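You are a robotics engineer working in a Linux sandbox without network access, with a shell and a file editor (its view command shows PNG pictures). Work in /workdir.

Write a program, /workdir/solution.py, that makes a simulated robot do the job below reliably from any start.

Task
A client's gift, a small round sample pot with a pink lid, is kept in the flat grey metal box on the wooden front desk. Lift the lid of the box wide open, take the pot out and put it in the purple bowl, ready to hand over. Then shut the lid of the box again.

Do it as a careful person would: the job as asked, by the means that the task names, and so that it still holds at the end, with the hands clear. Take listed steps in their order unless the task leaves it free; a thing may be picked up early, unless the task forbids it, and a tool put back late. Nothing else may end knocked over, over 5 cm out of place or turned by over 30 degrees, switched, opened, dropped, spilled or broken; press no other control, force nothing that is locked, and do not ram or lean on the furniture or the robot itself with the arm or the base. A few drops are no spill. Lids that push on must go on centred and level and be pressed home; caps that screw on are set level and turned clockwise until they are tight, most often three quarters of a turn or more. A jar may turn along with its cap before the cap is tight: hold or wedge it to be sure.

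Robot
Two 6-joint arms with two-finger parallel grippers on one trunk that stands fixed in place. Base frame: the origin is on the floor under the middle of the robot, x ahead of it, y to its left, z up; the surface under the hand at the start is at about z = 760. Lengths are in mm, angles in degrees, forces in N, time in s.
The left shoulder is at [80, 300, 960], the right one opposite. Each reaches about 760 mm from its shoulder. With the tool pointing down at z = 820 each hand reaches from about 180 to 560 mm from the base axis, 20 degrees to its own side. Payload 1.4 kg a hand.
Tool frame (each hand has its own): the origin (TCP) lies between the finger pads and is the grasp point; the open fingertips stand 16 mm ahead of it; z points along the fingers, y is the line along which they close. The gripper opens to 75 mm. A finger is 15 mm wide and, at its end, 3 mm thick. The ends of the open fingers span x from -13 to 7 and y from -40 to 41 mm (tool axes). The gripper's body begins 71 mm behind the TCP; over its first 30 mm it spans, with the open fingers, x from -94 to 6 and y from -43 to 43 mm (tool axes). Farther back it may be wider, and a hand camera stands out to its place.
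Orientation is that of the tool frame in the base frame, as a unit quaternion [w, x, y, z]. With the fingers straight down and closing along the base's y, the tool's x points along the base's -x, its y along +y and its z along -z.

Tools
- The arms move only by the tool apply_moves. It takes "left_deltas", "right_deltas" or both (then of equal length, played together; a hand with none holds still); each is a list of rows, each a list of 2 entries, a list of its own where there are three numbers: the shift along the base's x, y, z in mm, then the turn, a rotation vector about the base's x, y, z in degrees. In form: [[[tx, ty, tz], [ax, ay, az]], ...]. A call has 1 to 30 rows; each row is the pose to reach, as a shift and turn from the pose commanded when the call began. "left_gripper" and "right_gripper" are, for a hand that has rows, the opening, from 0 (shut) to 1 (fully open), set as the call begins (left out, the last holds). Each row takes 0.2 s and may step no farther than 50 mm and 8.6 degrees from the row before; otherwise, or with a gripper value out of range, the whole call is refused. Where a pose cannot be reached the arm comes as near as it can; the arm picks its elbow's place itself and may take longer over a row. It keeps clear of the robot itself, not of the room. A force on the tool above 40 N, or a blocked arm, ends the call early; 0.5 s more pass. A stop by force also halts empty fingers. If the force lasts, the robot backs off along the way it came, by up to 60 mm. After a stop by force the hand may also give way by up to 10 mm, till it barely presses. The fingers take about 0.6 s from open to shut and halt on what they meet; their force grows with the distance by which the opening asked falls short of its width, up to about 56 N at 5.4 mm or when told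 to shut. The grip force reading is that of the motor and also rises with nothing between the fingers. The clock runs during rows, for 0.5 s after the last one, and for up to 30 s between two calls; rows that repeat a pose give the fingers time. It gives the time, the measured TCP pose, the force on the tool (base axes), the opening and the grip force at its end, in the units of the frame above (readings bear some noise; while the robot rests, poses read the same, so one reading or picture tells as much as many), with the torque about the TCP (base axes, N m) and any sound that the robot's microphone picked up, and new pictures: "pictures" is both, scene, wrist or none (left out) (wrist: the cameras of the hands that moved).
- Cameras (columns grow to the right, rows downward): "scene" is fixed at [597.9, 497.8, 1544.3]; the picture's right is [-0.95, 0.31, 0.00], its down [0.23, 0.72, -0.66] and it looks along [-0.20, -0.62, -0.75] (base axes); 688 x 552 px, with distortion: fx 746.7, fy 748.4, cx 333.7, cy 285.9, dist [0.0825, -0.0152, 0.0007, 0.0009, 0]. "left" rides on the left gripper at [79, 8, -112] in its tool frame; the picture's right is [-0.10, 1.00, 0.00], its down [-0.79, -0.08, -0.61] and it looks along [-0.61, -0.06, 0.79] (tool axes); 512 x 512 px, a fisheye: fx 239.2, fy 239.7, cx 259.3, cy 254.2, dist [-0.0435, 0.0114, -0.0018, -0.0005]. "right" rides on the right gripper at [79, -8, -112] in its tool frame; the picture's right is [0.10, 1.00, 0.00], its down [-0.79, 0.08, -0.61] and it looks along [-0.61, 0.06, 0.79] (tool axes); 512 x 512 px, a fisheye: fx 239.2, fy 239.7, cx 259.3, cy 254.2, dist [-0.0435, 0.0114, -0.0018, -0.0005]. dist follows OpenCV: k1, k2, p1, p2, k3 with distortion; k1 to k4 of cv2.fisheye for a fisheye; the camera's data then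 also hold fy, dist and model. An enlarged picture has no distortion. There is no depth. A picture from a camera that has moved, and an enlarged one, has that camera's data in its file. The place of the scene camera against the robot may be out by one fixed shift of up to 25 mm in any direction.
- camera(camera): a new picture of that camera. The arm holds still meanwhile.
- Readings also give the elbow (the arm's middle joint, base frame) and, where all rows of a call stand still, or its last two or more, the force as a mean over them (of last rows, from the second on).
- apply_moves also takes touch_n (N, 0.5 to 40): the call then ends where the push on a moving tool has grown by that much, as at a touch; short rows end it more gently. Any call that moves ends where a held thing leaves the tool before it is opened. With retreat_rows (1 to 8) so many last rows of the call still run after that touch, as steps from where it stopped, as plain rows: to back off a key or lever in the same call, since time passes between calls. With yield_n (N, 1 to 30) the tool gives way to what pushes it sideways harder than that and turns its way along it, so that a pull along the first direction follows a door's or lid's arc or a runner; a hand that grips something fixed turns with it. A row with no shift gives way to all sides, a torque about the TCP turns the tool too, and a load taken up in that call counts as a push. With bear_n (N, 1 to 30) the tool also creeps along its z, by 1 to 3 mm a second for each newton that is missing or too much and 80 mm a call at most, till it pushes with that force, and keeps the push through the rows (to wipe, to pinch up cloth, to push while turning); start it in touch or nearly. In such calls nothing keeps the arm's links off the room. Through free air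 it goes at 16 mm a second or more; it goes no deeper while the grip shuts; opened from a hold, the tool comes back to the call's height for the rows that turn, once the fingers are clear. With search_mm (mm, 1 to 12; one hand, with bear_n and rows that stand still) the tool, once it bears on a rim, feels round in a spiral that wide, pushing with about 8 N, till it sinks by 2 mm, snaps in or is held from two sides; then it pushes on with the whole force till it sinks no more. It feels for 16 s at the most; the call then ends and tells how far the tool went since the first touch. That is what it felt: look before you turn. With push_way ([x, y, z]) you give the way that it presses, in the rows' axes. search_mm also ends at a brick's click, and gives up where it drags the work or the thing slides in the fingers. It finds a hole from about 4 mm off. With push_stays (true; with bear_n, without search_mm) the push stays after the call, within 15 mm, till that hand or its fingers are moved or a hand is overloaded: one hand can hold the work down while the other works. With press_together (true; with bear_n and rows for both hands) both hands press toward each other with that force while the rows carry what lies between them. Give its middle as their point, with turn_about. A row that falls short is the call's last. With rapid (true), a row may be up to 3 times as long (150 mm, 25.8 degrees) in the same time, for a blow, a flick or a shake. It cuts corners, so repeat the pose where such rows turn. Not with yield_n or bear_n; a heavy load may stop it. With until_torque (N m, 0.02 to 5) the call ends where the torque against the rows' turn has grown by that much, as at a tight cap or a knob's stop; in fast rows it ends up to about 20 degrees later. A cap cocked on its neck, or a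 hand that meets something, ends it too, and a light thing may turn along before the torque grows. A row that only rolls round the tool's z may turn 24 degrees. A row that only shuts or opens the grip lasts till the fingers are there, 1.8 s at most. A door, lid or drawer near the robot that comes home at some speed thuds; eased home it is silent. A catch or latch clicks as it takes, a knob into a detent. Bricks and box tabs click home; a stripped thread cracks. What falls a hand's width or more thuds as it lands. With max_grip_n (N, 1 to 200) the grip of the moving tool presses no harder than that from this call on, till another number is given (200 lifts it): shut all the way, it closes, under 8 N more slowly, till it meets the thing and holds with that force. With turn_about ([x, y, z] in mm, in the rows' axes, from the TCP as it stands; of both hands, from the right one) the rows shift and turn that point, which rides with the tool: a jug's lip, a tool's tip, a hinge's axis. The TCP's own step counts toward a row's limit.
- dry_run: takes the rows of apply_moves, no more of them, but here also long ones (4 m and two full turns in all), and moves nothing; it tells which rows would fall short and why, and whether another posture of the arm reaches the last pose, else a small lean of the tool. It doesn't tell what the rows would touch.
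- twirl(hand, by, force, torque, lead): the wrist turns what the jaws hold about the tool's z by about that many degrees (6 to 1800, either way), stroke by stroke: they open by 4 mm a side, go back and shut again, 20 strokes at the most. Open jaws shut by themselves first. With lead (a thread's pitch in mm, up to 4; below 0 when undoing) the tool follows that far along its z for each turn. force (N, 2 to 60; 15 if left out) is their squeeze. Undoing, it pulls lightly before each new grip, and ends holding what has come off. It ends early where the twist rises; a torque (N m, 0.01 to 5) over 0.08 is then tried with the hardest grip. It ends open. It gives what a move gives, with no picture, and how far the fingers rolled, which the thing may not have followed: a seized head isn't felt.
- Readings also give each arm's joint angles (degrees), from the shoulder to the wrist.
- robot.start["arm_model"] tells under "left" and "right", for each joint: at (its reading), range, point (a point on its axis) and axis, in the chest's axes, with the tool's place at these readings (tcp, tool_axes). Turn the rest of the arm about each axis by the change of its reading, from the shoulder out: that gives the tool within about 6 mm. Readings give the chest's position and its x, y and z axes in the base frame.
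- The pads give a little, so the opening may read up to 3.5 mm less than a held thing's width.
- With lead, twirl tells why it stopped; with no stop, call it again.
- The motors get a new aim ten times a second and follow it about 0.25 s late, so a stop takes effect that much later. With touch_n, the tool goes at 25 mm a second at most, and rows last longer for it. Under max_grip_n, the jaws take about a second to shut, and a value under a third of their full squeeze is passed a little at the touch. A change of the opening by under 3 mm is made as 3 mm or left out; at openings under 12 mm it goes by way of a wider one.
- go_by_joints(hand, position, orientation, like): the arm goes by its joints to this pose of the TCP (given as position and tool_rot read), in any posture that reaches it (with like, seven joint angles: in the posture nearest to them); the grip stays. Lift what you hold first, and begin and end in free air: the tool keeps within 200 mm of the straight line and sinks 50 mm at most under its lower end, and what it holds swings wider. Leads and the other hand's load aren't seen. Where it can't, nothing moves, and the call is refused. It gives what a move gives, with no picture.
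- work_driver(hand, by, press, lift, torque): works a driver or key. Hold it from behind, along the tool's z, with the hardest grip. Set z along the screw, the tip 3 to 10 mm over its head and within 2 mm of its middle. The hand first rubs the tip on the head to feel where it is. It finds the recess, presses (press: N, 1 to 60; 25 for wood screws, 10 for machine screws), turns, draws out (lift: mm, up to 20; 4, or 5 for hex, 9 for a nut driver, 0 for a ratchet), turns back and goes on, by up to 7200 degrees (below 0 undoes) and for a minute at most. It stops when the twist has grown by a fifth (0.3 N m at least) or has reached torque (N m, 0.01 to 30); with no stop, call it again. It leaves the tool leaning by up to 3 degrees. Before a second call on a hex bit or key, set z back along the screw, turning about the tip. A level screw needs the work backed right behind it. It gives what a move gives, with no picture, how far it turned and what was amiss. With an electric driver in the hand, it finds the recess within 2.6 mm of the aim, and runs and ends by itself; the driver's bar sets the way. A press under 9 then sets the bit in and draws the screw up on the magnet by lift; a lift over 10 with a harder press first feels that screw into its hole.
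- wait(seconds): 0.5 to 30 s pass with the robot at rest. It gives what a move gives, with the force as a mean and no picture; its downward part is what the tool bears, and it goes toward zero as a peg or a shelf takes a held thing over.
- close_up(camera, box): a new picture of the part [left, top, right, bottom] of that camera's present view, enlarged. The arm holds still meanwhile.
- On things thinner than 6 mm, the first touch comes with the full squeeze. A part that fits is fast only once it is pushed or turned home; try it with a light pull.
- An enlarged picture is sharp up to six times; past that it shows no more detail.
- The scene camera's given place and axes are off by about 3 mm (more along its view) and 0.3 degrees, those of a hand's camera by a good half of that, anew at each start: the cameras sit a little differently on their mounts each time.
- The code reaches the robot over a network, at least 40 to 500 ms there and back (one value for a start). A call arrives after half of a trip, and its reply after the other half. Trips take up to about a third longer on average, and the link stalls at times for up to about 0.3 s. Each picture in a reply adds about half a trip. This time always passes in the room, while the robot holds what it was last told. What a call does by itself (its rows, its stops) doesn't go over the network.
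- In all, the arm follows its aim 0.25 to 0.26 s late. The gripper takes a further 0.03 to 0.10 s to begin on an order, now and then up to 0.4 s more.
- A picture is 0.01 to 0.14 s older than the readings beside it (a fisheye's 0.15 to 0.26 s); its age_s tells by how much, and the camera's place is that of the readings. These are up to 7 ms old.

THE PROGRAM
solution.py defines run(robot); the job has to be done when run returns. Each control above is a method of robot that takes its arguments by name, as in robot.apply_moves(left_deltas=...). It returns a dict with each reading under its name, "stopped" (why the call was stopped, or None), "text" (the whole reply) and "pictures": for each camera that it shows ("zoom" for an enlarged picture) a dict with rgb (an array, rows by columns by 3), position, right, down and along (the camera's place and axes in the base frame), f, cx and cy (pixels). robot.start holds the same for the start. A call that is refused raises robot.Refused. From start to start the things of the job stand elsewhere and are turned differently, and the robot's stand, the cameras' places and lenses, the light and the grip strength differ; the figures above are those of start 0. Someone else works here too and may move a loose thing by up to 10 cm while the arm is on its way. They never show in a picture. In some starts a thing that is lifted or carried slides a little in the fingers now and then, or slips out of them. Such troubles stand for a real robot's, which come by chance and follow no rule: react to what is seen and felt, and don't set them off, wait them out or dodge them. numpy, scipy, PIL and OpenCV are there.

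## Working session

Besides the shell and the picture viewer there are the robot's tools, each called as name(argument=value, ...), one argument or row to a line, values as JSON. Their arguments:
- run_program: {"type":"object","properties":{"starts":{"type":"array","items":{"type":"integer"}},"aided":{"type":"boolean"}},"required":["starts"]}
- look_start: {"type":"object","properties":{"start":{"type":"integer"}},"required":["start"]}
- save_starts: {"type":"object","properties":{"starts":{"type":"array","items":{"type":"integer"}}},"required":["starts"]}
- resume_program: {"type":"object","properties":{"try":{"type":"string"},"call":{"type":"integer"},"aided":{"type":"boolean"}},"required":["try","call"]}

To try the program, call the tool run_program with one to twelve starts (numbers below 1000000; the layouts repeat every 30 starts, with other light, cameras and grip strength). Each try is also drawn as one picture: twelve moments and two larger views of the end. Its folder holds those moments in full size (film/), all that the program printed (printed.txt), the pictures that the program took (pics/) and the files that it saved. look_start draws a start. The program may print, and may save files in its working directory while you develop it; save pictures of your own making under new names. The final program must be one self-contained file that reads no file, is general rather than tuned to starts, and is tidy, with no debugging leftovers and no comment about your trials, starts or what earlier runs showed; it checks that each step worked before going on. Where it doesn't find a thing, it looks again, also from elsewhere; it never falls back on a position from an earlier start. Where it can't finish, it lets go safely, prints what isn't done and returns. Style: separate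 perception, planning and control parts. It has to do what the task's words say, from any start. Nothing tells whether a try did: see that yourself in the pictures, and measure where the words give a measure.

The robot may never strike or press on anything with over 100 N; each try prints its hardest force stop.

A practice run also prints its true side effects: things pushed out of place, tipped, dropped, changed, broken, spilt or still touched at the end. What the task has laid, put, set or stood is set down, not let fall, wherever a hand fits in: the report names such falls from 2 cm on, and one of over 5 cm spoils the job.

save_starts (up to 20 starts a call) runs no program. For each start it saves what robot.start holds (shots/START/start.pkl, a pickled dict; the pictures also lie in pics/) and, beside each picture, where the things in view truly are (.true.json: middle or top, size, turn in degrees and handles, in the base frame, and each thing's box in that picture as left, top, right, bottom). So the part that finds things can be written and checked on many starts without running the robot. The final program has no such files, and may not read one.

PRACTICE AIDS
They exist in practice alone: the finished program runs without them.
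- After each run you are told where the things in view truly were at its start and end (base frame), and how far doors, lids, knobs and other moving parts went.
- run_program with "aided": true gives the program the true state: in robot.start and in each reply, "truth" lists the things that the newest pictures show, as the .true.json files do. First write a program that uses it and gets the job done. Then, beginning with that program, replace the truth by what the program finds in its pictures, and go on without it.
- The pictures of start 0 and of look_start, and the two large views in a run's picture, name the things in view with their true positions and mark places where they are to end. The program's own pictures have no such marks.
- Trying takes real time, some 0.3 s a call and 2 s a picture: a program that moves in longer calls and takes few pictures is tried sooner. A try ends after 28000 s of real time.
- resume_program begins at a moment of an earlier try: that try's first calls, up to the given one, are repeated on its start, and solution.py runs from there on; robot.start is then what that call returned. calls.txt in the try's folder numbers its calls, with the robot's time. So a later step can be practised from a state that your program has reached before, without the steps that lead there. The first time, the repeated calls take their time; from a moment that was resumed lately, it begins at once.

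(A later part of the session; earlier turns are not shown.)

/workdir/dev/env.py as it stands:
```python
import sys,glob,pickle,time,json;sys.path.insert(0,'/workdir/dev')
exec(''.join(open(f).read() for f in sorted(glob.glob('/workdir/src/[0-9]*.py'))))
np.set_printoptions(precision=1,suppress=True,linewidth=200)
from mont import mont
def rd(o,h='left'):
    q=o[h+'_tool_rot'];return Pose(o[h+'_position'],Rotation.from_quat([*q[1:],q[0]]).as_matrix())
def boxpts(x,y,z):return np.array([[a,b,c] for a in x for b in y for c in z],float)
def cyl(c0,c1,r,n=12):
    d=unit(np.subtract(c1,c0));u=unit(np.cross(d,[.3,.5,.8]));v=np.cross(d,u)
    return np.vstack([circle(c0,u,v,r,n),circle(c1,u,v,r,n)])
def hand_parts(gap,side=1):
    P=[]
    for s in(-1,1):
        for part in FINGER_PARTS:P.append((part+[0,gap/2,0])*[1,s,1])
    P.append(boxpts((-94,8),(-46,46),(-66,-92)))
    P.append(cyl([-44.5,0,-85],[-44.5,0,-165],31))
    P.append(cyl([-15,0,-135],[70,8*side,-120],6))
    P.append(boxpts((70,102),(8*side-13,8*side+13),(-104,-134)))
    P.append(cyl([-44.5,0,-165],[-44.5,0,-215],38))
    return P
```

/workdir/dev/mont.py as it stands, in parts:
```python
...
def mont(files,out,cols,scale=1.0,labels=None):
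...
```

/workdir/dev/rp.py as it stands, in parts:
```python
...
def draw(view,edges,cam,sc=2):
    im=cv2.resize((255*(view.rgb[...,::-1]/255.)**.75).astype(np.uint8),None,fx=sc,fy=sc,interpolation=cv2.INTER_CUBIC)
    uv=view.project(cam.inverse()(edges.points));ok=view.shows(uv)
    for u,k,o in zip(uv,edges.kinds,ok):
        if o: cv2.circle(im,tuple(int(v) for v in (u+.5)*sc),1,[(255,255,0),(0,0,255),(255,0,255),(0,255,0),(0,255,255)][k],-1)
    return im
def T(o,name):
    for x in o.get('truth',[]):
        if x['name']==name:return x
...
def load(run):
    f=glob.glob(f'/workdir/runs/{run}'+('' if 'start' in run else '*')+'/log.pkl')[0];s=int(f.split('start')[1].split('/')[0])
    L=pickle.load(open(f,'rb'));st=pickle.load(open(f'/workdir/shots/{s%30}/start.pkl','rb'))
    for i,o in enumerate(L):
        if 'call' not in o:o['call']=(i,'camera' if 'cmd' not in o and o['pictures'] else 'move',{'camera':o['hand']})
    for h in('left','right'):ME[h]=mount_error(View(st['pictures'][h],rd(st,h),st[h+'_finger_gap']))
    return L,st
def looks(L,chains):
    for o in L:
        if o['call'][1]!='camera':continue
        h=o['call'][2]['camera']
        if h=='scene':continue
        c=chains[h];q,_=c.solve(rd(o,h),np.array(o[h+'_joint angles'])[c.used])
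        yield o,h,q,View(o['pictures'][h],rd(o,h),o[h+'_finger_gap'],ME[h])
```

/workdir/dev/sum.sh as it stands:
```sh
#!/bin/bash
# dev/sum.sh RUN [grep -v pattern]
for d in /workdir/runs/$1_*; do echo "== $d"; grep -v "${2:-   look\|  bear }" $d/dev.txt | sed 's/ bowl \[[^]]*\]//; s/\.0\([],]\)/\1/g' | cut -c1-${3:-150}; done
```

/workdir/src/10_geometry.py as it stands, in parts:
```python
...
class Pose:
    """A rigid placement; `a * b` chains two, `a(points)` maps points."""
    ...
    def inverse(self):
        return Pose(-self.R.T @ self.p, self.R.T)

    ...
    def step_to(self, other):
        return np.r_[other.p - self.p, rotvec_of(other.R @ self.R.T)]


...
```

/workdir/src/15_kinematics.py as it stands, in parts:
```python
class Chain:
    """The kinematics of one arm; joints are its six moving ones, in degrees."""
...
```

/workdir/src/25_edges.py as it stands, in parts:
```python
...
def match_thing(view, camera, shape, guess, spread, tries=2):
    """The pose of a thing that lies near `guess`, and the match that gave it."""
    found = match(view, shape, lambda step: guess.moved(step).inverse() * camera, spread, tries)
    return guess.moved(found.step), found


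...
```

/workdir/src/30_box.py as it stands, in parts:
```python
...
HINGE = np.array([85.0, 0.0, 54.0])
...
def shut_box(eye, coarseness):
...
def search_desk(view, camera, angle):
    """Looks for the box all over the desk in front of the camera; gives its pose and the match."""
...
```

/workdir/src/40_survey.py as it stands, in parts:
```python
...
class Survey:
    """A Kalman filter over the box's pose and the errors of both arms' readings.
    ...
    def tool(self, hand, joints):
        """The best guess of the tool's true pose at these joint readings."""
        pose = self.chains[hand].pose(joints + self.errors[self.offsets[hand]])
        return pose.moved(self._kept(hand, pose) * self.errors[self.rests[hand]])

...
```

run_program(
  starts=[7,17],
  aided=true,
)

```text
start 7: the program ran to its end; ended at 296 s after 196 calls; force stops 0; side effects: none; picture: runs/024_start7/film.png
truly, at the start (base frame, mm): cash box lid middle [578.0, 121.0, 836.0], turned to -0.0 degrees (shut 0.0, open 105.0); mask bowl middle [495.0, -171.0, 788.0], turned 52.0 degrees; gift card middle [470.0, -310.0, 760.0], turned -100.0 degrees; body tape measure middle [466.0, 350.0, 768.0], turned -180.0 degrees; tube of hand cream middle [570.0, 350.0, 825.0], turned -100.0 degrees; cash box middle [580.0, 121.0, 786.0], turned -90.0 degrees; receipt printer feed button middle [699.0, -325.0, 891.0], slid to -0.0 (shut 0.0, open 2.0); dust cloth middle [512.0, 548.0, 763.0], its own corners [[422.0, 660.0, 763.0], [399.0, 464.0, 764.0], [596.0, 440.0, 764.0], [619.0, 636.0, 764.0]], 100% lying open; card reader middle [584.0, 88.0, 804.0], turned 180.0 degrees; front desk right top drawer middle [540.0, -450.0, 621.0], slid to 0.0 (shut 0.0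, open 343.0); front desk left top drawer middle [540.0, 490.0, 621.0], slid to 0.0 (shut 0.0, open 343.0); receipt printer middle [770.0, -280.0, 824.0], turned -90.0 degrees; aroma diffuser power switch middle [675.0, -546.0, 786.0], turned to -7.0 degrees (shut -7.0, open 7.0); receipt printer paper lid middle [795.0, -280.0, 879.0], turned to -0.0 degrees (shut 0.0, open 95.0); aroma diffuser lid middle [753.0, -520.0, 879.0], turned to -0.0 degrees (shut 0.0, open 100.0); aroma diffuser middle [746.0, -520.0, 815.0], turned -90.0 degrees
truly, at the end (base frame, mm): cash box lid middle [579.0, 125.0, 836.0], turned to -0.0 degrees (shut 0.0, open 105.0); sample pot of cream middle [486.0, -178.0, 773.0], turned -173.0 degrees; mask bowl middle [495.0, -171.0, 788.0], turned 52.0 degrees; body tape measure middle [466.0, 350.0, 768.0], turned -180.0 degrees; gift card middle [470.0, -310.0, 760.0], turned -100.0 degrees; tube of hand cream middle [570.0, 350.0, 825.0], turned -100.0 degrees; receipt printer feed button middle [699.0, -325.0, 891.0], slid to -0.0 (shut 0.0, open 2.0); dust cloth middle [512.0, 548.0, 763.0], its own corners [[422.0, 660.0, 763.0], [399.0, 464.0, 764.0], [596.0, 440.0, 764.0], [619.0, 636.0, 764.0]], 100% lying open; cash box middle [581.0, 125.0, 786.0], turned -91.0 degrees; receipt printer middle [770.0, -280.0, 824.0], turned -90.0 degrees; receipt printer paper lid middle [795.0, -280.0, 879.0], turned to -0.0 degrees (shut 0.0, open 95.0); front desk right top drawer middle [540.0, -450.0, 621.0], slid to 0.0 (shut 0.0, open 343.0); aroma diffuser power switch middle [675.0, -546.0, 786.0], turned to -7.0 degrees (shut -7.0, open 7.0); front desk left top drawer middle [540.0, 490.0, 621.0], slid to 0.0 (shut 0.0, open 343.0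)
truly, parts that move: cash box lid turns from 0 (shut) to 105 (open) degrees: -0 at the start, -0 to 105 on the way, -0 at the end; receipt printer feed button slides from 0 (shut) to 2 (open) mm: -0 at the start, -0 to -0 on the way, -0 at the end; front desk right top drawer slides from 0 (shut) to 343 (open) mm: 0 at the start, 0 to 0 on the way, 0 at the end; front desk left top drawer slides from 0 (shut) to 343 (open) mm: 0 at the start, 0 to 0 on the way, 0 at the end; aroma diffuser power switch turns from -7 (shut) to 7 (open) degrees: -7 at the start, -7 to -7 on the way, -7 at the end; receipt printer paper lid turns from 0 (shut) to 95 (open) degrees: -0 at the start, -0 to -0 on the way, -0 at the end; aroma diffuser lid turns from 0 (shut) to 100 (open) degrees: -0 at the start, -0 to -0 on the way, -0 at the end; card reader five key slides from 0 (shut) to 2 (open) mm: -0 at the start, -0 to -0 on the way, -0 at the end

start 17: the program ran to its end; ended at 268 s after 199 calls; force stops 0; side effects: none; picture: runs/024_start17/film.png
truly, at the start (base frame, mm): cash box lid middle [478.0, 71.0, 836.0], turned to -0.0 degrees (shut 0.0, open 105.0); mask bowl middle [473.0, -229.0, 788.0], turned -100.0 degrees; tube of hand cream middle [470.0, 300.0, 825.0], turned -100.0 degrees; body tape measure middle [366.0, 300.0, 768.0], turned -180.0 degrees; gift card middle [370.0, -360.0, 760.0], turned -100.0 degrees; receipt printer feed button middle [599.0, -375.0, 891.0], slid to -0.0 (shut 0.0, open 2.0); dust cloth middle [412.0, 498.0, 763.0], its own corners [[322.0, 610.0, 763.0], [299.0, 414.0, 764.0], [496.0, 390.0, 764.0], [519.0, 586.0, 764.0]], 100% lying open; cash box middle [480.0, 71.0, 786.0], turned -90.0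 degrees; receipt printer middle [670.0, -330.0, 824.0], turned -90.0 degrees; receipt printer paper lid middle [695.0, -330.0, 879.0], turned to -0.0 degrees (shut 0.0, open 95.0); card reader middle [484.0, 38.0, 804.0], turned 180.0 degrees; tissue box middle [720.0, 270.0, 796.0], turned -88.0 degrees; aroma diffuser power switch middle [575.0, -596.0, 786.0], turned to -7.0 degrees (shut -7.0, open 7.0); aroma diffuser lid middle [653.0, -570.0, 879.0], turned to -0.0 degrees (shut 0.0, open 100.0); aroma diffuser middle [646.0, -570.0, 815.0], turned -90.0 degrees
truly, at the end (base frame, mm): cash box lid middle [478.0, 72.0, 836.0], turned to -0.0 degrees (shut 0.0, open 105.0); sample pot of cream middle [463.0, -233.0, 773.0], turned 151.0 degrees; mask bowl middle [473.0, -229.0, 788.0], turned -100.0 degrees; tube of hand cream middle [470.0, 300.0, 825.0], turned -100.0 degrees; body tape measure middle [366.0, 300.0, 768.0], turned -180.0 degrees; gift card middle [370.0, -360.0, 760.0], turned -100.0 degrees; receipt printer feed button middle [599.0, -375.0, 891.0], slid to -0.0 (shut 0.0, open 2.0); dust cloth middle [412.0, 498.0, 763.0], its own corners [[322.0, 610.0, 763.0], [299.0, 414.0, 764.0], [496.0, 390.0, 764.0], [519.0, 586.0, 764.0]], 100% lying open; receipt printer paper lid middle [695.0, -330.0, 879.0], turned to -0.0 degrees (shut 0.0, open 95.0); receipt printer middle [670.0, -330.0, 824.0], turned -90.0 degrees; cash box middle [480.0, 72.0, 786.0], turned -90.0 degrees; jar of night cream middle [696.0, 298.0, 1185.0], turned -75.0 degrees; jar of night cream middle [697.0, 378.0, 1185.0], turned -83.0 degrees; tube of sun cream middle [682.0, -256.0, 1225.0], turned -92.0 degrees; tube of foot balm middle [683.0, -389.0, 1225.0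], turned -85.0 degrees; lid of the jar of night cream middle [696.0, 298.0, 1208.0], turned -75.0 degrees
truly, parts that move: cash box lid turns from 0 (shut) to 105 (open) degrees: -0 at the start, -0 to 105 on the way, -0 at the end; receipt printer feed button slides from 0 (shut) to 2 (open) mm: -0 at the start, -0 to -0 on the way, -0 at the end; receipt printer paper lid turns from 0 (shut) to 95 (open) degrees: -0 at the start, -0 to -0 on the way, -0 at the end; aroma diffuser power switch turns from -7 (shut) to 7 (open) degrees: -7 at the start, -7 to -7 on the way, -7 at the end; aroma diffuser lid turns from 0 (shut) to 100 (open) degrees: -0 at the start, -0 to -0 on the way, -0 at the end; front desk right top drawer slides from 0 (shut) to 343 (open) mm: 0 at the start, 0 to 0 on the way, 0 at the end; front desk left top drawer slides from 0 (shut) to 343 (open) mm: 0 at the start, 0 to 0 on the way, 0 at the end; card reader enter key slides from 0 (shut) to 2 (open) mm: -0 at the start, -0 to -0 on the way, -0 at the end
```

```bash
cd /workdir && dev/sum.sh 024
```

```text
== /workdir/runs/024_start17
  16 find_box t=36 lid -0.0 piv [566, 71, 814] off [-1.1  8.3  0. ] gaps 74.9 74.9
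  34 brace_box t=57 lid -0.0 piv [566, 71, 814] off [-7.2 -1.1  0.5] gaps 74.9 0.0
  50 pinch_tab t=75 lid -0.0 piv [566, 71, 814] off [-7.8 -1.8  0.4] gaps 9.4 0.0
  59 release_catch t=86 lid 6.2 piv [566, 71, 814] off [-7.8 -1.8  0.4] gaps 8.2 0.0
  75 prop_lid t=101 lid 21.8 piv [566, 71, 814] off [-8.2 -1.5  0.4] pot [462, 93, 805] tilt 14 gaps 74.5 0.0
  83 swing t=113 lid 37.5 piv [566, 72, 814] off [-8.2 -2.5  0.4] pot [462, 94, 804] tilt 15 gaps 25.4 0.0
  92 swing t=127 lid 102.3 piv [566, 72, 814] off [-8.2 -2.5  0.4] pot [461, 94, 804] tilt 15 gaps 11.3 0.0
  97 swing_open t=135 lid 105.0 piv [566, 72, 814] off [-9.5 -2.   0.2] pot [461, 94, 804] tilt 15 gaps 74.9 0.0
 101   fit_pot [ 5.1  2.7 -6.2] [-3.1 -0.5  9.5] share 0.97 cpu 0.3
 105   find_bowl [-0.2  4.7  0.1] [-0.2 -0.  10. ] share 0.59 cpu 0.7
 112   follow_pot [ 4.4  3.6 -4.4] [-1.1  2.3  9.7] share 0.90 cpu 0.3
 118   follow_pot [ 2.8  2.9 -3.3] [-0.9  2.3  9.7] share 0.86 cpu 0.3
 126 pick t=172 lid 105.0 piv [566, 72, 814] off [-8.8  0.1  0.4] pot [459, 96, 869] tilt 15 gaps 74.9 30.0
 131   find_bowl [-3.6 -2.5  0.5] [ 0.  0. 10.] share 0.50 cpu 0.7
 135   find_bowl [-3.9 -4.2 -0.4] [ 0.1  0.  10. ] share 0.27 cpu 0.7
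 149 place t=198 lid 105.0 piv [566, 72, 814] off [-8.8  0.1  0.4] pot [463, -233, 773] tilt 0 gaps 74.9 74.9
 167 swing t=225 lid 58.3 piv [566, 72, 814] off [-9.   0.1  0.4] pot [463, -233, 773] tilt 0 gaps 15.6 74.9
 174 swing t=232 lid 9.7 piv [566, 72, 814] off [-9.   0.1  0.4] pot [463, -233, 773] tilt 0 gaps 39.8 74.9
   HEARD 181 click
 184 lay_lid_down t=242 lid -0.0 piv [566, 72, 814] off [-9.5  0.2  0.5] pot [463, -233, 773] tilt 0 gaps 39.8 74.9
 195 press_lid t=262 lid -0.0 piv [566, 72, 814] off [-9.5  0.2  0.5] pot [463, -233, 773] tilt 0 gaps 0.0 74.9
 199 shut_lid t=268 lid -0.0 piv [566, 72, 814] off [-8.9 -0.2  0.4] pot [463, -233, 773] tilt 0 gaps 74.9 74.9
== /workdir/runs/024_start7
  11 find_box t=20 lid -0.0 piv [666, 121, 814] off [10.7  0.1  0.3] gaps 75.1 75.1
  29 brace_box t=46 lid -0.0 piv [666, 121, 814] off [ 6.  -2.1  0.6] gaps 75.1 0.0
  43 pinch_tab t=65 lid -0.0 piv [666, 121, 814] off [ 7.5 -4.1  0.2] gaps 9.5 0.0
  52 release_catch t=77 lid 10.1 piv [666, 121, 814] off [ 7.5 -4.1  0.2] gaps 8.6 0.0
  70 prop_lid t=97 lid 21.9 piv [666, 121, 814] off [ 6.4 -4.2  0.1] pot [560, 144, 804] tilt 15 gaps 74.8 0.0
  78 swing t=110 lid 38.5 piv [667, 123, 814] off [ 5.4 -6.2  0.1] pot [561, 147, 804] tilt 15 gaps 25.1 0.0
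  87 swing t=125 lid 105.0 piv [668, 123, 814] off [ 4.4 -6.2  0.1] pot [562, 147, 805] tilt 14 gaps 11.6 0.0
  92 swing_open t=134 lid 105.0 piv [667, 123, 814] off [ 4.7 -5.4 -0.1] pot [560, 147, 803] tilt 15 gaps 75.1 0.0
  96   fit_pot [ 6.   2.3 -4.9] [-3.6  0.4  9.3] share 0.98 cpu 0.3
 100   find_bowl [1.1 4.5 0.6] [-0.1  0.  10. ] share 0.40 cpu 0.7
 107   follow_pot [ 5.1  3.4 -0.2] [-1.5  2.   9.7] share 0.62 cpu 0.3
 111   follow_pot [ 4.7  2.  -0.6] [-0.9  2.3  9.7] share 0.74 cpu 0.3
 119 pick t=180 lid 105.0 piv [667, 123, 814] off [ 5.7 -3.6 -0.7] pot [556, 146, 854] tilt 16 gaps 75.1 30.0
 123   find_bowl [-4.7  0.3 -1.6] [ 0.1  0.1 10. ] share 0.54 cpu 0.7
 127   find_bowl [-4.9 -1.4 -2.1] [ 0.1  0.1 10. ] share 0.20 cpu 0.7
 141 place t=211 lid 105.0 piv [667, 123, 814] off [ 5.7 -3.6 -0.7] pot [486, -178, 773] tilt 0 gaps 75.1 74.8
 163 swing t=246 lid 57.1 piv [667, 123, 814] off [ 9.1 -7.  -1.1] pot [486, -178, 773] tilt 0 gaps 17.6 74.8
 170 swing t=254 lid 11.3 piv [667, 123, 814] off [ 9.1 -7.  -1.1] pot [486, -178, 773] tilt 0 gaps 39.7 74.8
   HEARD 178 click
 181 lay_lid_down t=267 lid -0.0 piv [667, 123, 814] off [ 8.7 -6.7 -1. ] pot [486, -178, 773] tilt 0 gaps 39.7 74.8
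 192 press_lid t=290 lid -0.0 piv [667, 123, 814] off [ 8.7 -6.7 -1. ] pot [486, -178, 773] tilt 0 gaps 0.0 74.8
 196 shut_lid t=296 lid -0.0 piv [667, 123, 814] off [10.  -7.3 -1. ] pot [486, -178, 773] tilt 0 gaps 75.1 74.8
```

```bash
cd /workdir && grep -h "   look" runs/024_start17/dev.txt runs/024_start7/dev.txt | awk '{printf "%s m%s q%s | ", $1,$(NF-2),$NF} END{print ""}'; grep -h "bear" runs/024_start7/dev.txt; cat > dev/q.py <<'E'
from rp import *
ims=[];lab=[]
for run in('024_start17','024_start7'):
  L,st=load(run);S=Survey({h:Chain(st,h) for h in('left','right')})
  for o,h,q,v in looks(L,S.chains):
    if o['tag']!='find_box':continue
    true=Pose(np.array(T(o,'cash box lid')['pivot'])-HINGE);cam=S.tool(h,q)*v.mount;out=[]
    for a in (0,105):
        b,m=search_desk(v,cam,a);out.append('%d %s %.2f %.3f'%(a,(b.p-true.p)[:2],m.share,m.score))
    b,m=match_thing(v,cam,shut_box,true,np.diag(np.array([10,10,10,2,2,2])**2),6);c=b.inverse()*cam
    print(run,o['call'][0],out,'near truth',true.step_to(b),'%.2f %.3f'%(m.share,m.score));ims.append(draw(v,shut_box(c.p,1),c)[:640,150:900]);lab.append(o['call'][0])
mont(ims[:6],'/workdir/dev/m1.png',3,.65,lab)
E
OMP_NUM_THREADS=1 python3 dev/q.py
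```

```text
13 m1.1 q0.83 | 16 m0.4 q0.81 | 21 m1.6 q0.82 | 25 m1.0 q0.74 | 29 m1.0 q0.76 | 39 m1.1 q0.73 | 44 m1.1 q0.76 | 75 m0.5 q0.82 | 97 m0.8 q0.83 | 100 m0.9 q0.94 | 105 m1.6 q0.82 | 111 m2.3 q0.86 | 117 m2.0 q0.83 | 152 m0.9 q0.85 | 157 m0.7 q0.88 | 184 m1.3 q0.77 | 198 m0.9 q0.83 | 8 m1.9 q0.80 | 11 m0.8 q0.83 | 16 m1.5 q0.86 | 20 m1.3 q0.79 | 25 m1.2 q0.80 | 33 m1.6 q0.76 | 38 m1.5 q0.76 | 70 m0.8 q0.85 | 92 m1.5 q0.85 | 95 m4.1 q0.82 | 100 m0.7 q0.82 | 106 m1.3 q0.81 | 110 m1.3 q0.64 | 144 m2.6 q0.84 | 150 m1.4 q0.86 | 181 m1.1 q0.76 | 195 m1.5 q0.82 | 
       bear 3 [-119.    50.5] left [-152.2   60.5  189.6] 75.1
       bear 6 [-118.9   50. ] left [-152.2   60.5  189.6] 75.1
       bear 6 [-118.3   49.8] left [-87.8  -8.9  59.9] 9.5
       bear 6 [-118.3   49.8] left [-89.  -11.3  60.3] 9.5
       bear 6 [-118.3   49.9] left [-89.  -11.3  60.7] 9.5
       bear 8 [-118.2   49.4] left [-88.9 -11.3  61. ] 9.5
       bear 5 [-118.2   49.9] left [-87.1 -11.9  79.2] 8.6
024_start17 4 ['0 [16.6 -3.3] 0.64 0.499', '105 [21.2 -4.3] 0.56 0.387'] near truth [ 8.8 -3.6 12.  -2.  -0.8  2.9] 0.74 0.467
024_start17 7 ['0 [ 6.2 -5. ] 0.60 0.493', '105 [ 8.3 -5.8] 0.62 0.467'] near truth [ 7.5 -5.9  5.5 -1.3 -1.1  2.7] 0.73 0.481
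024_start17 10 ['0 [ 5.5 -9.5] 0.79 0.519', '105 [12.4 -8. ] 0.57 0.402'] near truth [ 5.3 -9.5  7.2 -2.9 -1.7  2.4] 0.79 0.520
024_start17 13 ['0 [ 7.1 -4.8] 0.84 0.530', '105 [ 1.3 -4.1] 0.54 0.349'] near truth [ 6.5 -4.8 10.5 -2.4 -1.1  3. ] 0.83 0.527
024_start17 16 ['0 [ 7.2 -4.4] 0.81 0.524', '105 [-3.5 -3. ] 0.54 0.341'] near truth [ 6.7 -4.3 11.1 -2.4 -0.9  2.9] 0.80 0.522
024_start7 4 ['0 [-7.5 17.1] 0.78 0.511', '105 [-9.4 16.4] 0.52 0.357'] near truth [ -7.5  17.  -21.    3.    2.8  -1. ] 0.78 0.510
024_start7 8 ['0 [-11.4  12.7] 0.80 0.529', '105 [-17.1  12.3] 0.54 0.354'] near truth [-11.2  12.6 -20.5   2.7   3.4  -0.6] 0.79 0.529
024_start7 11 ['0 [-10.5  11.4] 0.84 0.521', '105 [-14.5  10.2] 0.57 0.357'] near truth [-10.5  11.4 -17.8   3.    3.1  -0.9] 0.84 0.521
```

View /workdir/dev/m1.png

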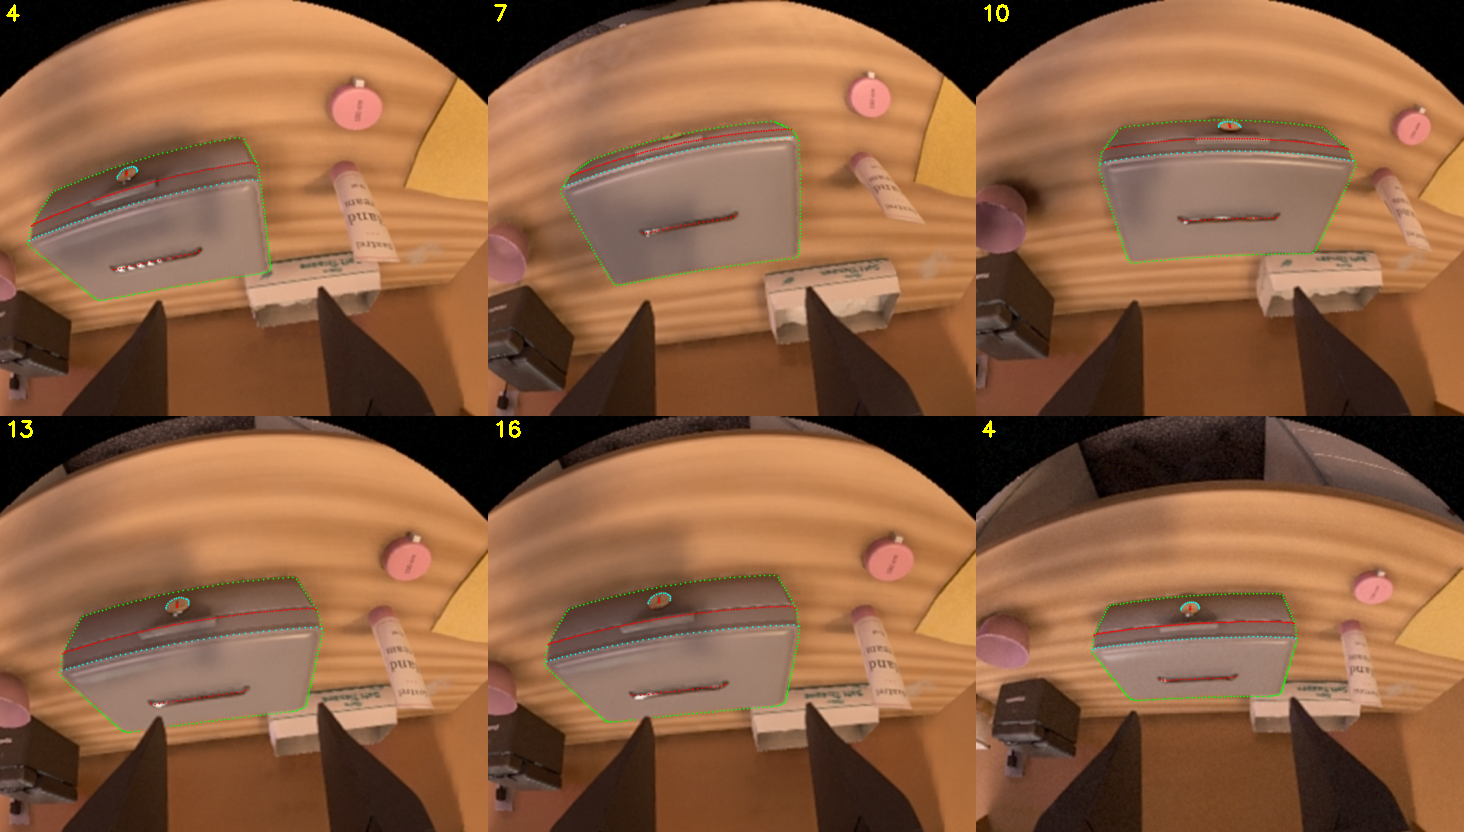

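```bash
cd /workdir && ls src dev && wc -l src/* && cat src/00_head* src/10_* src/15_* src/20_*
```

```text
dev:
a.png
ba.npy
ba.py
bench.pkl
bench.py
bench_make.py
e1.py
e10.py
e11.py
e12.py
e13.py
e14.py
e15.py
e16.py
e2.py
e3.py
e4.py
e5.py
e6.py
e7.py
e8.py
e9.py
env.py
err.pkl
fit_err.py
fitbox.py
grid.py
kin.py
lib0.py
lib1.py
lib2.py
m1.png
m2.png
mk.sh
mont.py
out.txt
ov.py
prof.py
q.py
reach.py
rp.py
search2.py
search3.py
show.py
stiff.py
sum.sh
t1.py
tab.py
tr.py
vA.py
vB.py
vC.py
wrap.py

src:
00_head.py
10_geometry.py
15_kinematics.py
20_view.py
25_edges.py
30_box.py
35_things.py
40_survey.py
50_plans.py
60_arm.py
70_job.py
   30 src/00_head.py
   83 src/10_geometry.py
   50 src/15_kinematics.py
   83 src/20_view.py
  172 src/25_edges.py
  119 src/30_box.py
   99 src/35_things.py
  100 src/40_survey.py
  142 src/50_plans.py
  113 src/60_arm.py
  311 src/70_job.py
 1302 total
"""Open the cash box, put the sample pot from it into the purple bowl, and shut the box.

Lengths are in mm, angles in degrees, forces in N.
"""
from collections import namedtuple

import cv2
import numpy as np
from scipy.ndimage import shift as shift_image
from scipy.spatial import ConvexHull
from scipy.spatial.transform import Rotation

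DESK_Z = 760.0
UP = np.array([0.0, 0.0, 1.0])

FULL_GAP = 75.0
FINGERTIP = np.array([0.0, 0.0, 16.0])
# The gripper in the tool frame. A finger is given as cross-sections: z, x from, x to, thickness.
FINGER_SECTIONS = ((16, -6, 6, 3), (-14, -32, 7, 8), (-32, -49, 7, 14), (-53, -94, 8, 24), (-66, -94, 8, 26))
FINGER_PARTS = [np.array([[x, y, z] for z, near, far, thick in pair for x in (near, far) for y in (0, thick)], float)
                for pair in zip(FINGER_SECTIONS, FINGER_SECTIONS[1:])]
GRIPPER_BODY = np.array([[x, y, z] for x in (-94, 8) for y in (-48, 48) for z in (-64, -100)], float)
CAMERA_BODY = np.array([[x, y, z] for x in (70, 102) for y in (-21, 21) for z in (-104, -134)], float)
WRIST = np.array([[x, y, z] for x in (-80, -10) for y in (-35, 35) for z in (-100, -215)], float)


class Trouble(Exception):
    """A step didn't turn out as it should."""


# ----------------------------------------------------------------------------
# Geometry
# ----------------------------------------------------------------------------

def unit(v):
    v = np.asarray(v, float)
    return v / np.maximum(np.linalg.norm(v, axis=-1, keepdims=True), 1e-12)


def turn(rotvec):
    """Rotation matrix of a rotation vector in degrees."""
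    return Rotation.from_rotvec(rotvec, degrees=True).as_matrix()


def rotvec_of(R):
    return Rotation.from_matrix(R).as_rotvec(degrees=True)


class Pose:
    """A rigid placement; `a * b` chains two, `a(points)` maps points."""

    def __init__(self, p=(0, 0, 0), R=None):
        self.p = np.array(p, float)
        self.R = np.eye(3) if R is None else np.array(R, float)

    def __call__(self, points):
        return np.asarray(points, float) @ self.R.T + self.p

    def __mul__(self, other):
        return Pose(self(other.p), self.R @ other.R)

    def inverse(self):
        return Pose(-self.R.T @ self.p, self.R.T)

    def shifted(self, shift):
        return Pose(self.p + shift, self.R)

    def moved(self, step):
        """Shifted by step[:3] and turned about its own origin by step[3:]."""
        return Pose(self.p + step[:3], turn(step[3:]) @ self.R)

    def step_to(self, other):
        return np.r_[other.p - self.p, rotvec_of(other.R @ self.R.T)]


def tool_axes(pitch, yaw=0.0, roll=0.0):
    """Fingers down, then swung forward by pitch, headed by yaw and rolled about themselves."""
    return turn([0, 0, yaw]) @ turn([0, -pitch, 0]) @ np.diag([-1.0, 1.0, -1.0]) @ turn([0, 0, roll])


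def tool_pose(point, axes, tool_point=(0, 0, 0)):
    """The pose of the tool that puts `tool_point` (tool frame) at `point`."""
    return Pose(np.asarray(point, float) - axes @ np.asarray(tool_point, float), axes)


def lever(arm):
    """Takes a small step (shift, turn) of a body at one point to its step at a point `arm` from there."""
    matrix = np.eye(6)
    matrix[:3, 3:] = np.radians(np.cross(np.eye(3), arm)).T
    return matrix


def surprise(step, spread):
    """The size of a step in standard deviations."""
    return np.sqrt(step @ np.linalg.solve(spread, step))


def circle(centre, u, v, radius, count):
    a = np.linspace(0, 2 * np.pi, count, endpoint=False)[:, None]
    return np.asarray(centre, float) + radius * (np.cos(a) * np.asarray(u) + np.sin(a) * np.asarray(v))


def resample(line, spacing):
    """Evenly spaced points and tangents along a polyline."""
    line = np.asarray(line, float)
    reach = np.r_[0, np.cumsum(np.linalg.norm(np.diff(line, axis=0), axis=1))]
    count = max(1, int(round(reach[-1] / spacing)))
    at = (np.arange(count) + 0.5) * reach[-1] / count
    piece = np.clip(np.searchsorted(reach, at) - 1, 0, len(line) - 2)
    tangents = unit(line[piece + 1] - line[piece])
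    return line[piece] + tangents * (at - reach[piece])[:, None], tangents


class Chain:
    """The kinematics of one arm; joints are its six moving ones, in degrees."""

    def __init__(self, start, hand):
        model = start["arm_model"][hand]
        chest = Pose(start["chest position"], np.array(start["chest axes"], float).T)
        self.used = [i for i, axis in enumerate(model["axis"]) if np.linalg.norm(axis) > 0.5]
        self.home = np.array(model["at"], float)[self.used]
        self.low, self.high = np.array(model["range"], float)[self.used].T
        self.points = chest(np.array(model["point"], float)[self.used])
        self.axes = unit(np.array(model["axis"], float)[self.used] @ chest.R.T)
        tool_axes = Rotation.from_matrix(np.array(model["tool_axes"], float).T).as_matrix()
        self.tool = chest * Pose(model["tcp"], tool_axes)

    def place(self, joints):
        """The tool's pose and its Jacobian (mm and degrees for each degree of a joint)."""
        carried, points, axes = Pose(), [], []
        turns = turn(self.axes * (joints - self.home)[:, None])
        for point, axis, R in zip(self.points, self.axes, turns):
            points.append(carried(point))
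            axes.append(carried.R @ axis)
            carried = carried * Pose(point - R @ point, R)
        tool = carried * self.tool
        return tool, np.vstack([np.radians(np.cross(axes, tool.p - np.array(points))).T, np.transpose(axes)])

    def pose(self, joints):
        return self.place(joints)[0]

    def solve(self, pose, near, offsets=0.0):
        """Readings near the given ones at which the tool comes closest to the pose, and the miss in mm.

        The joints truly stand `offsets` from their readings."""
        found = self._descend(pose, np.array(near, float), offsets)
        if found[1] > 1.0:
            fresh = np.r_[near[0], 50, 70, 0, 90, near[5]]
            return min(found, self._descend(pose, fresh, offsets), key=lambda x: x[1])
        return found

    def _descend(self, pose, joints, offsets):
        weights = np.array([1, 1, 1, 3, 3, 3.0])
        for _ in range(40):
            tool, jacobian = self.place(joints + offsets)
            miss, slopes = weights * tool.step_to(pose), weights[:, None] * jacobian
            pull = slopes.T @ miss
            slopes = slopes * ~(((joints <= self.low) & (pull < 0)) | ((joints >= self.high) & (pull > 0)))
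            step = np.linalg.solve(slopes.T @ slopes + 0.02 * np.eye(6), slopes.T @ miss)
            joints = np.clip(joints + step * min(1.0, 15.0 / max(np.abs(step).max(), 1e-9)), self.low, self.high)
            if np.abs(step).max() < 0.005:
                break
        return joints, float(np.linalg.norm(miss))
# ----------------------------------------------------------------------------
# Perception: pictures
# ----------------------------------------------------------------------------

def sample(image, uv):
    """Bilinear look-up of an image at an array of pixel positions."""
    flat = np.asarray(uv, np.float32).reshape(-1, 2)
    width = 1024
    padded = np.zeros((-(-len(flat) // width) * width, 2), np.float32)
    padded[:len(flat)] = flat
    values = cv2.remap(image, padded.reshape(-1, width, 2), None, cv2.INTER_LINEAR,
                       borderMode=cv2.BORDER_REPLICATE)
    return values.reshape((-1,) + image.shape[2:])[:len(flat)].reshape(np.shape(uv)[:-1] + image.shape[2:])


class View:
    """One picture of a hand camera, with its lens and its place on the tool."""

    def __init__(self, picture, tool, gap, mount_error=0.0, shrink=1):
        self.rgb = cv2.resize(np.asarray(picture["rgb"]), None, fx=1 / shrink, fy=1 / shrink,
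                              interpolation=cv2.INTER_AREA)
        self.focal = np.array([picture["f"], picture.get("fy", picture["f"])], float) / shrink
        self.centre = (np.array([picture["cx"], picture["cy"]], float) + 0.5) / shrink - 0.5
        self.fisheye = np.array(picture["dist"], float) if picture.get("model") == "fisheye" else None
        self.bleed = 0.0 if self.fisheye is None else 0.7     # pixels by which the desk bleeds into the box
        axes = np.array([picture["right"], picture["down"], picture["along"]], float).T
        camera = Pose(picture["position"], Rotation.from_matrix(axes).as_matrix())
        self.mount = (tool.inverse() * camera).shifted(mount_error)
        self.gap = gap
        log = np.log(cv2.GaussianBlur(self.rgb.astype(np.float32), (0, 0), 0.6) + 6.0)
        self.light = log.mean(axis=2)
        self.red = cv2.GaussianBlur(log[..., 0] - log[..., 1], (0, 0), 0.6)
        self.yellow = cv2.GaussianBlur(log[..., 1] - log[..., 2], (0, 0), 0.6)
        self.colour = cv2.merge([self.light, 2.0 * self.red, 1.5 * self.yellow])
        self.free = self._free_mask()
        self._blurred = {}

    def blurred(self, scale):
        if scale not in self._blurred:
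            self._blurred[scale] = cv2.GaussianBlur(self.colour, (0, 0), 0.6 * scale)
        return self._blurred[scale]

    def _bend(self, angle):
        k, s = self.fisheye, angle * angle
        return angle * (1 + s * (k[0] + s * (k[1] + s * (k[2] + s * k[3]))))

    def project(self, points):
        """Pixels of points given in the camera's frame."""
        points = np.asarray(points, float)
        if self.fisheye is None:
            return points[..., :2] / np.maximum(points[..., 2:], 1e-3) * self.focal + self.centre
        off = np.maximum(np.linalg.norm(points[..., :2], axis=-1, keepdims=True), 1e-9)
        angle = np.minimum(np.arctan2(off, points[..., 2:]), 1.5)
        return points[..., :2] / off * self._bend(angle) * self.focal + self.centre

    def solid_mask(self, corners):
        """Pixels covered by the convex hull of points given in the camera's frame."""
        share = np.linspace(0, 1, 8)[:, None, None, None]
        dense = (corners[:, None] * share + corners[None] * (1 - share)).reshape(-1, 3)
        mask = np.zeros(self.light.shape, np.uint8)
        pixels = np.clip(np.round(self.project(dense)), -9000, 9000).astype(np.int32)
        cv2.fillConvexPoly(mask, cv2.convexHull(pixels), 1)
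        return mask > 0

    def _free_mask(self):
        """Pixels that show the room rather than the gripper or the rim of the lens."""
        height, width = self.light.shape
        free = np.zeros((height, width), np.uint8)
        free[3:-3, 3:-3] = 1
        if self.fisheye is not None:
            rows, columns = np.mgrid[:height, :width]
            free[np.hypot(columns - self.centre[0], rows - self.centre[1]) > 0.48 * width] = 0
        to_camera = self.mount.inverse()
        for side in (-1, 1):
            for part in FINGER_PARTS:
                free[self.solid_mask(to_camera((part + [0, self.gap / 2, 0]) * [1, side, 1]))] = 0
        free[self.solid_mask(to_camera(GRIPPER_BODY))] = 0
        return cv2.erode(free, np.ones((5, 5), np.uint8)).astype(np.float32)

    def shows(self, uv):
        return sample(self.free, uv) > 0.5
```

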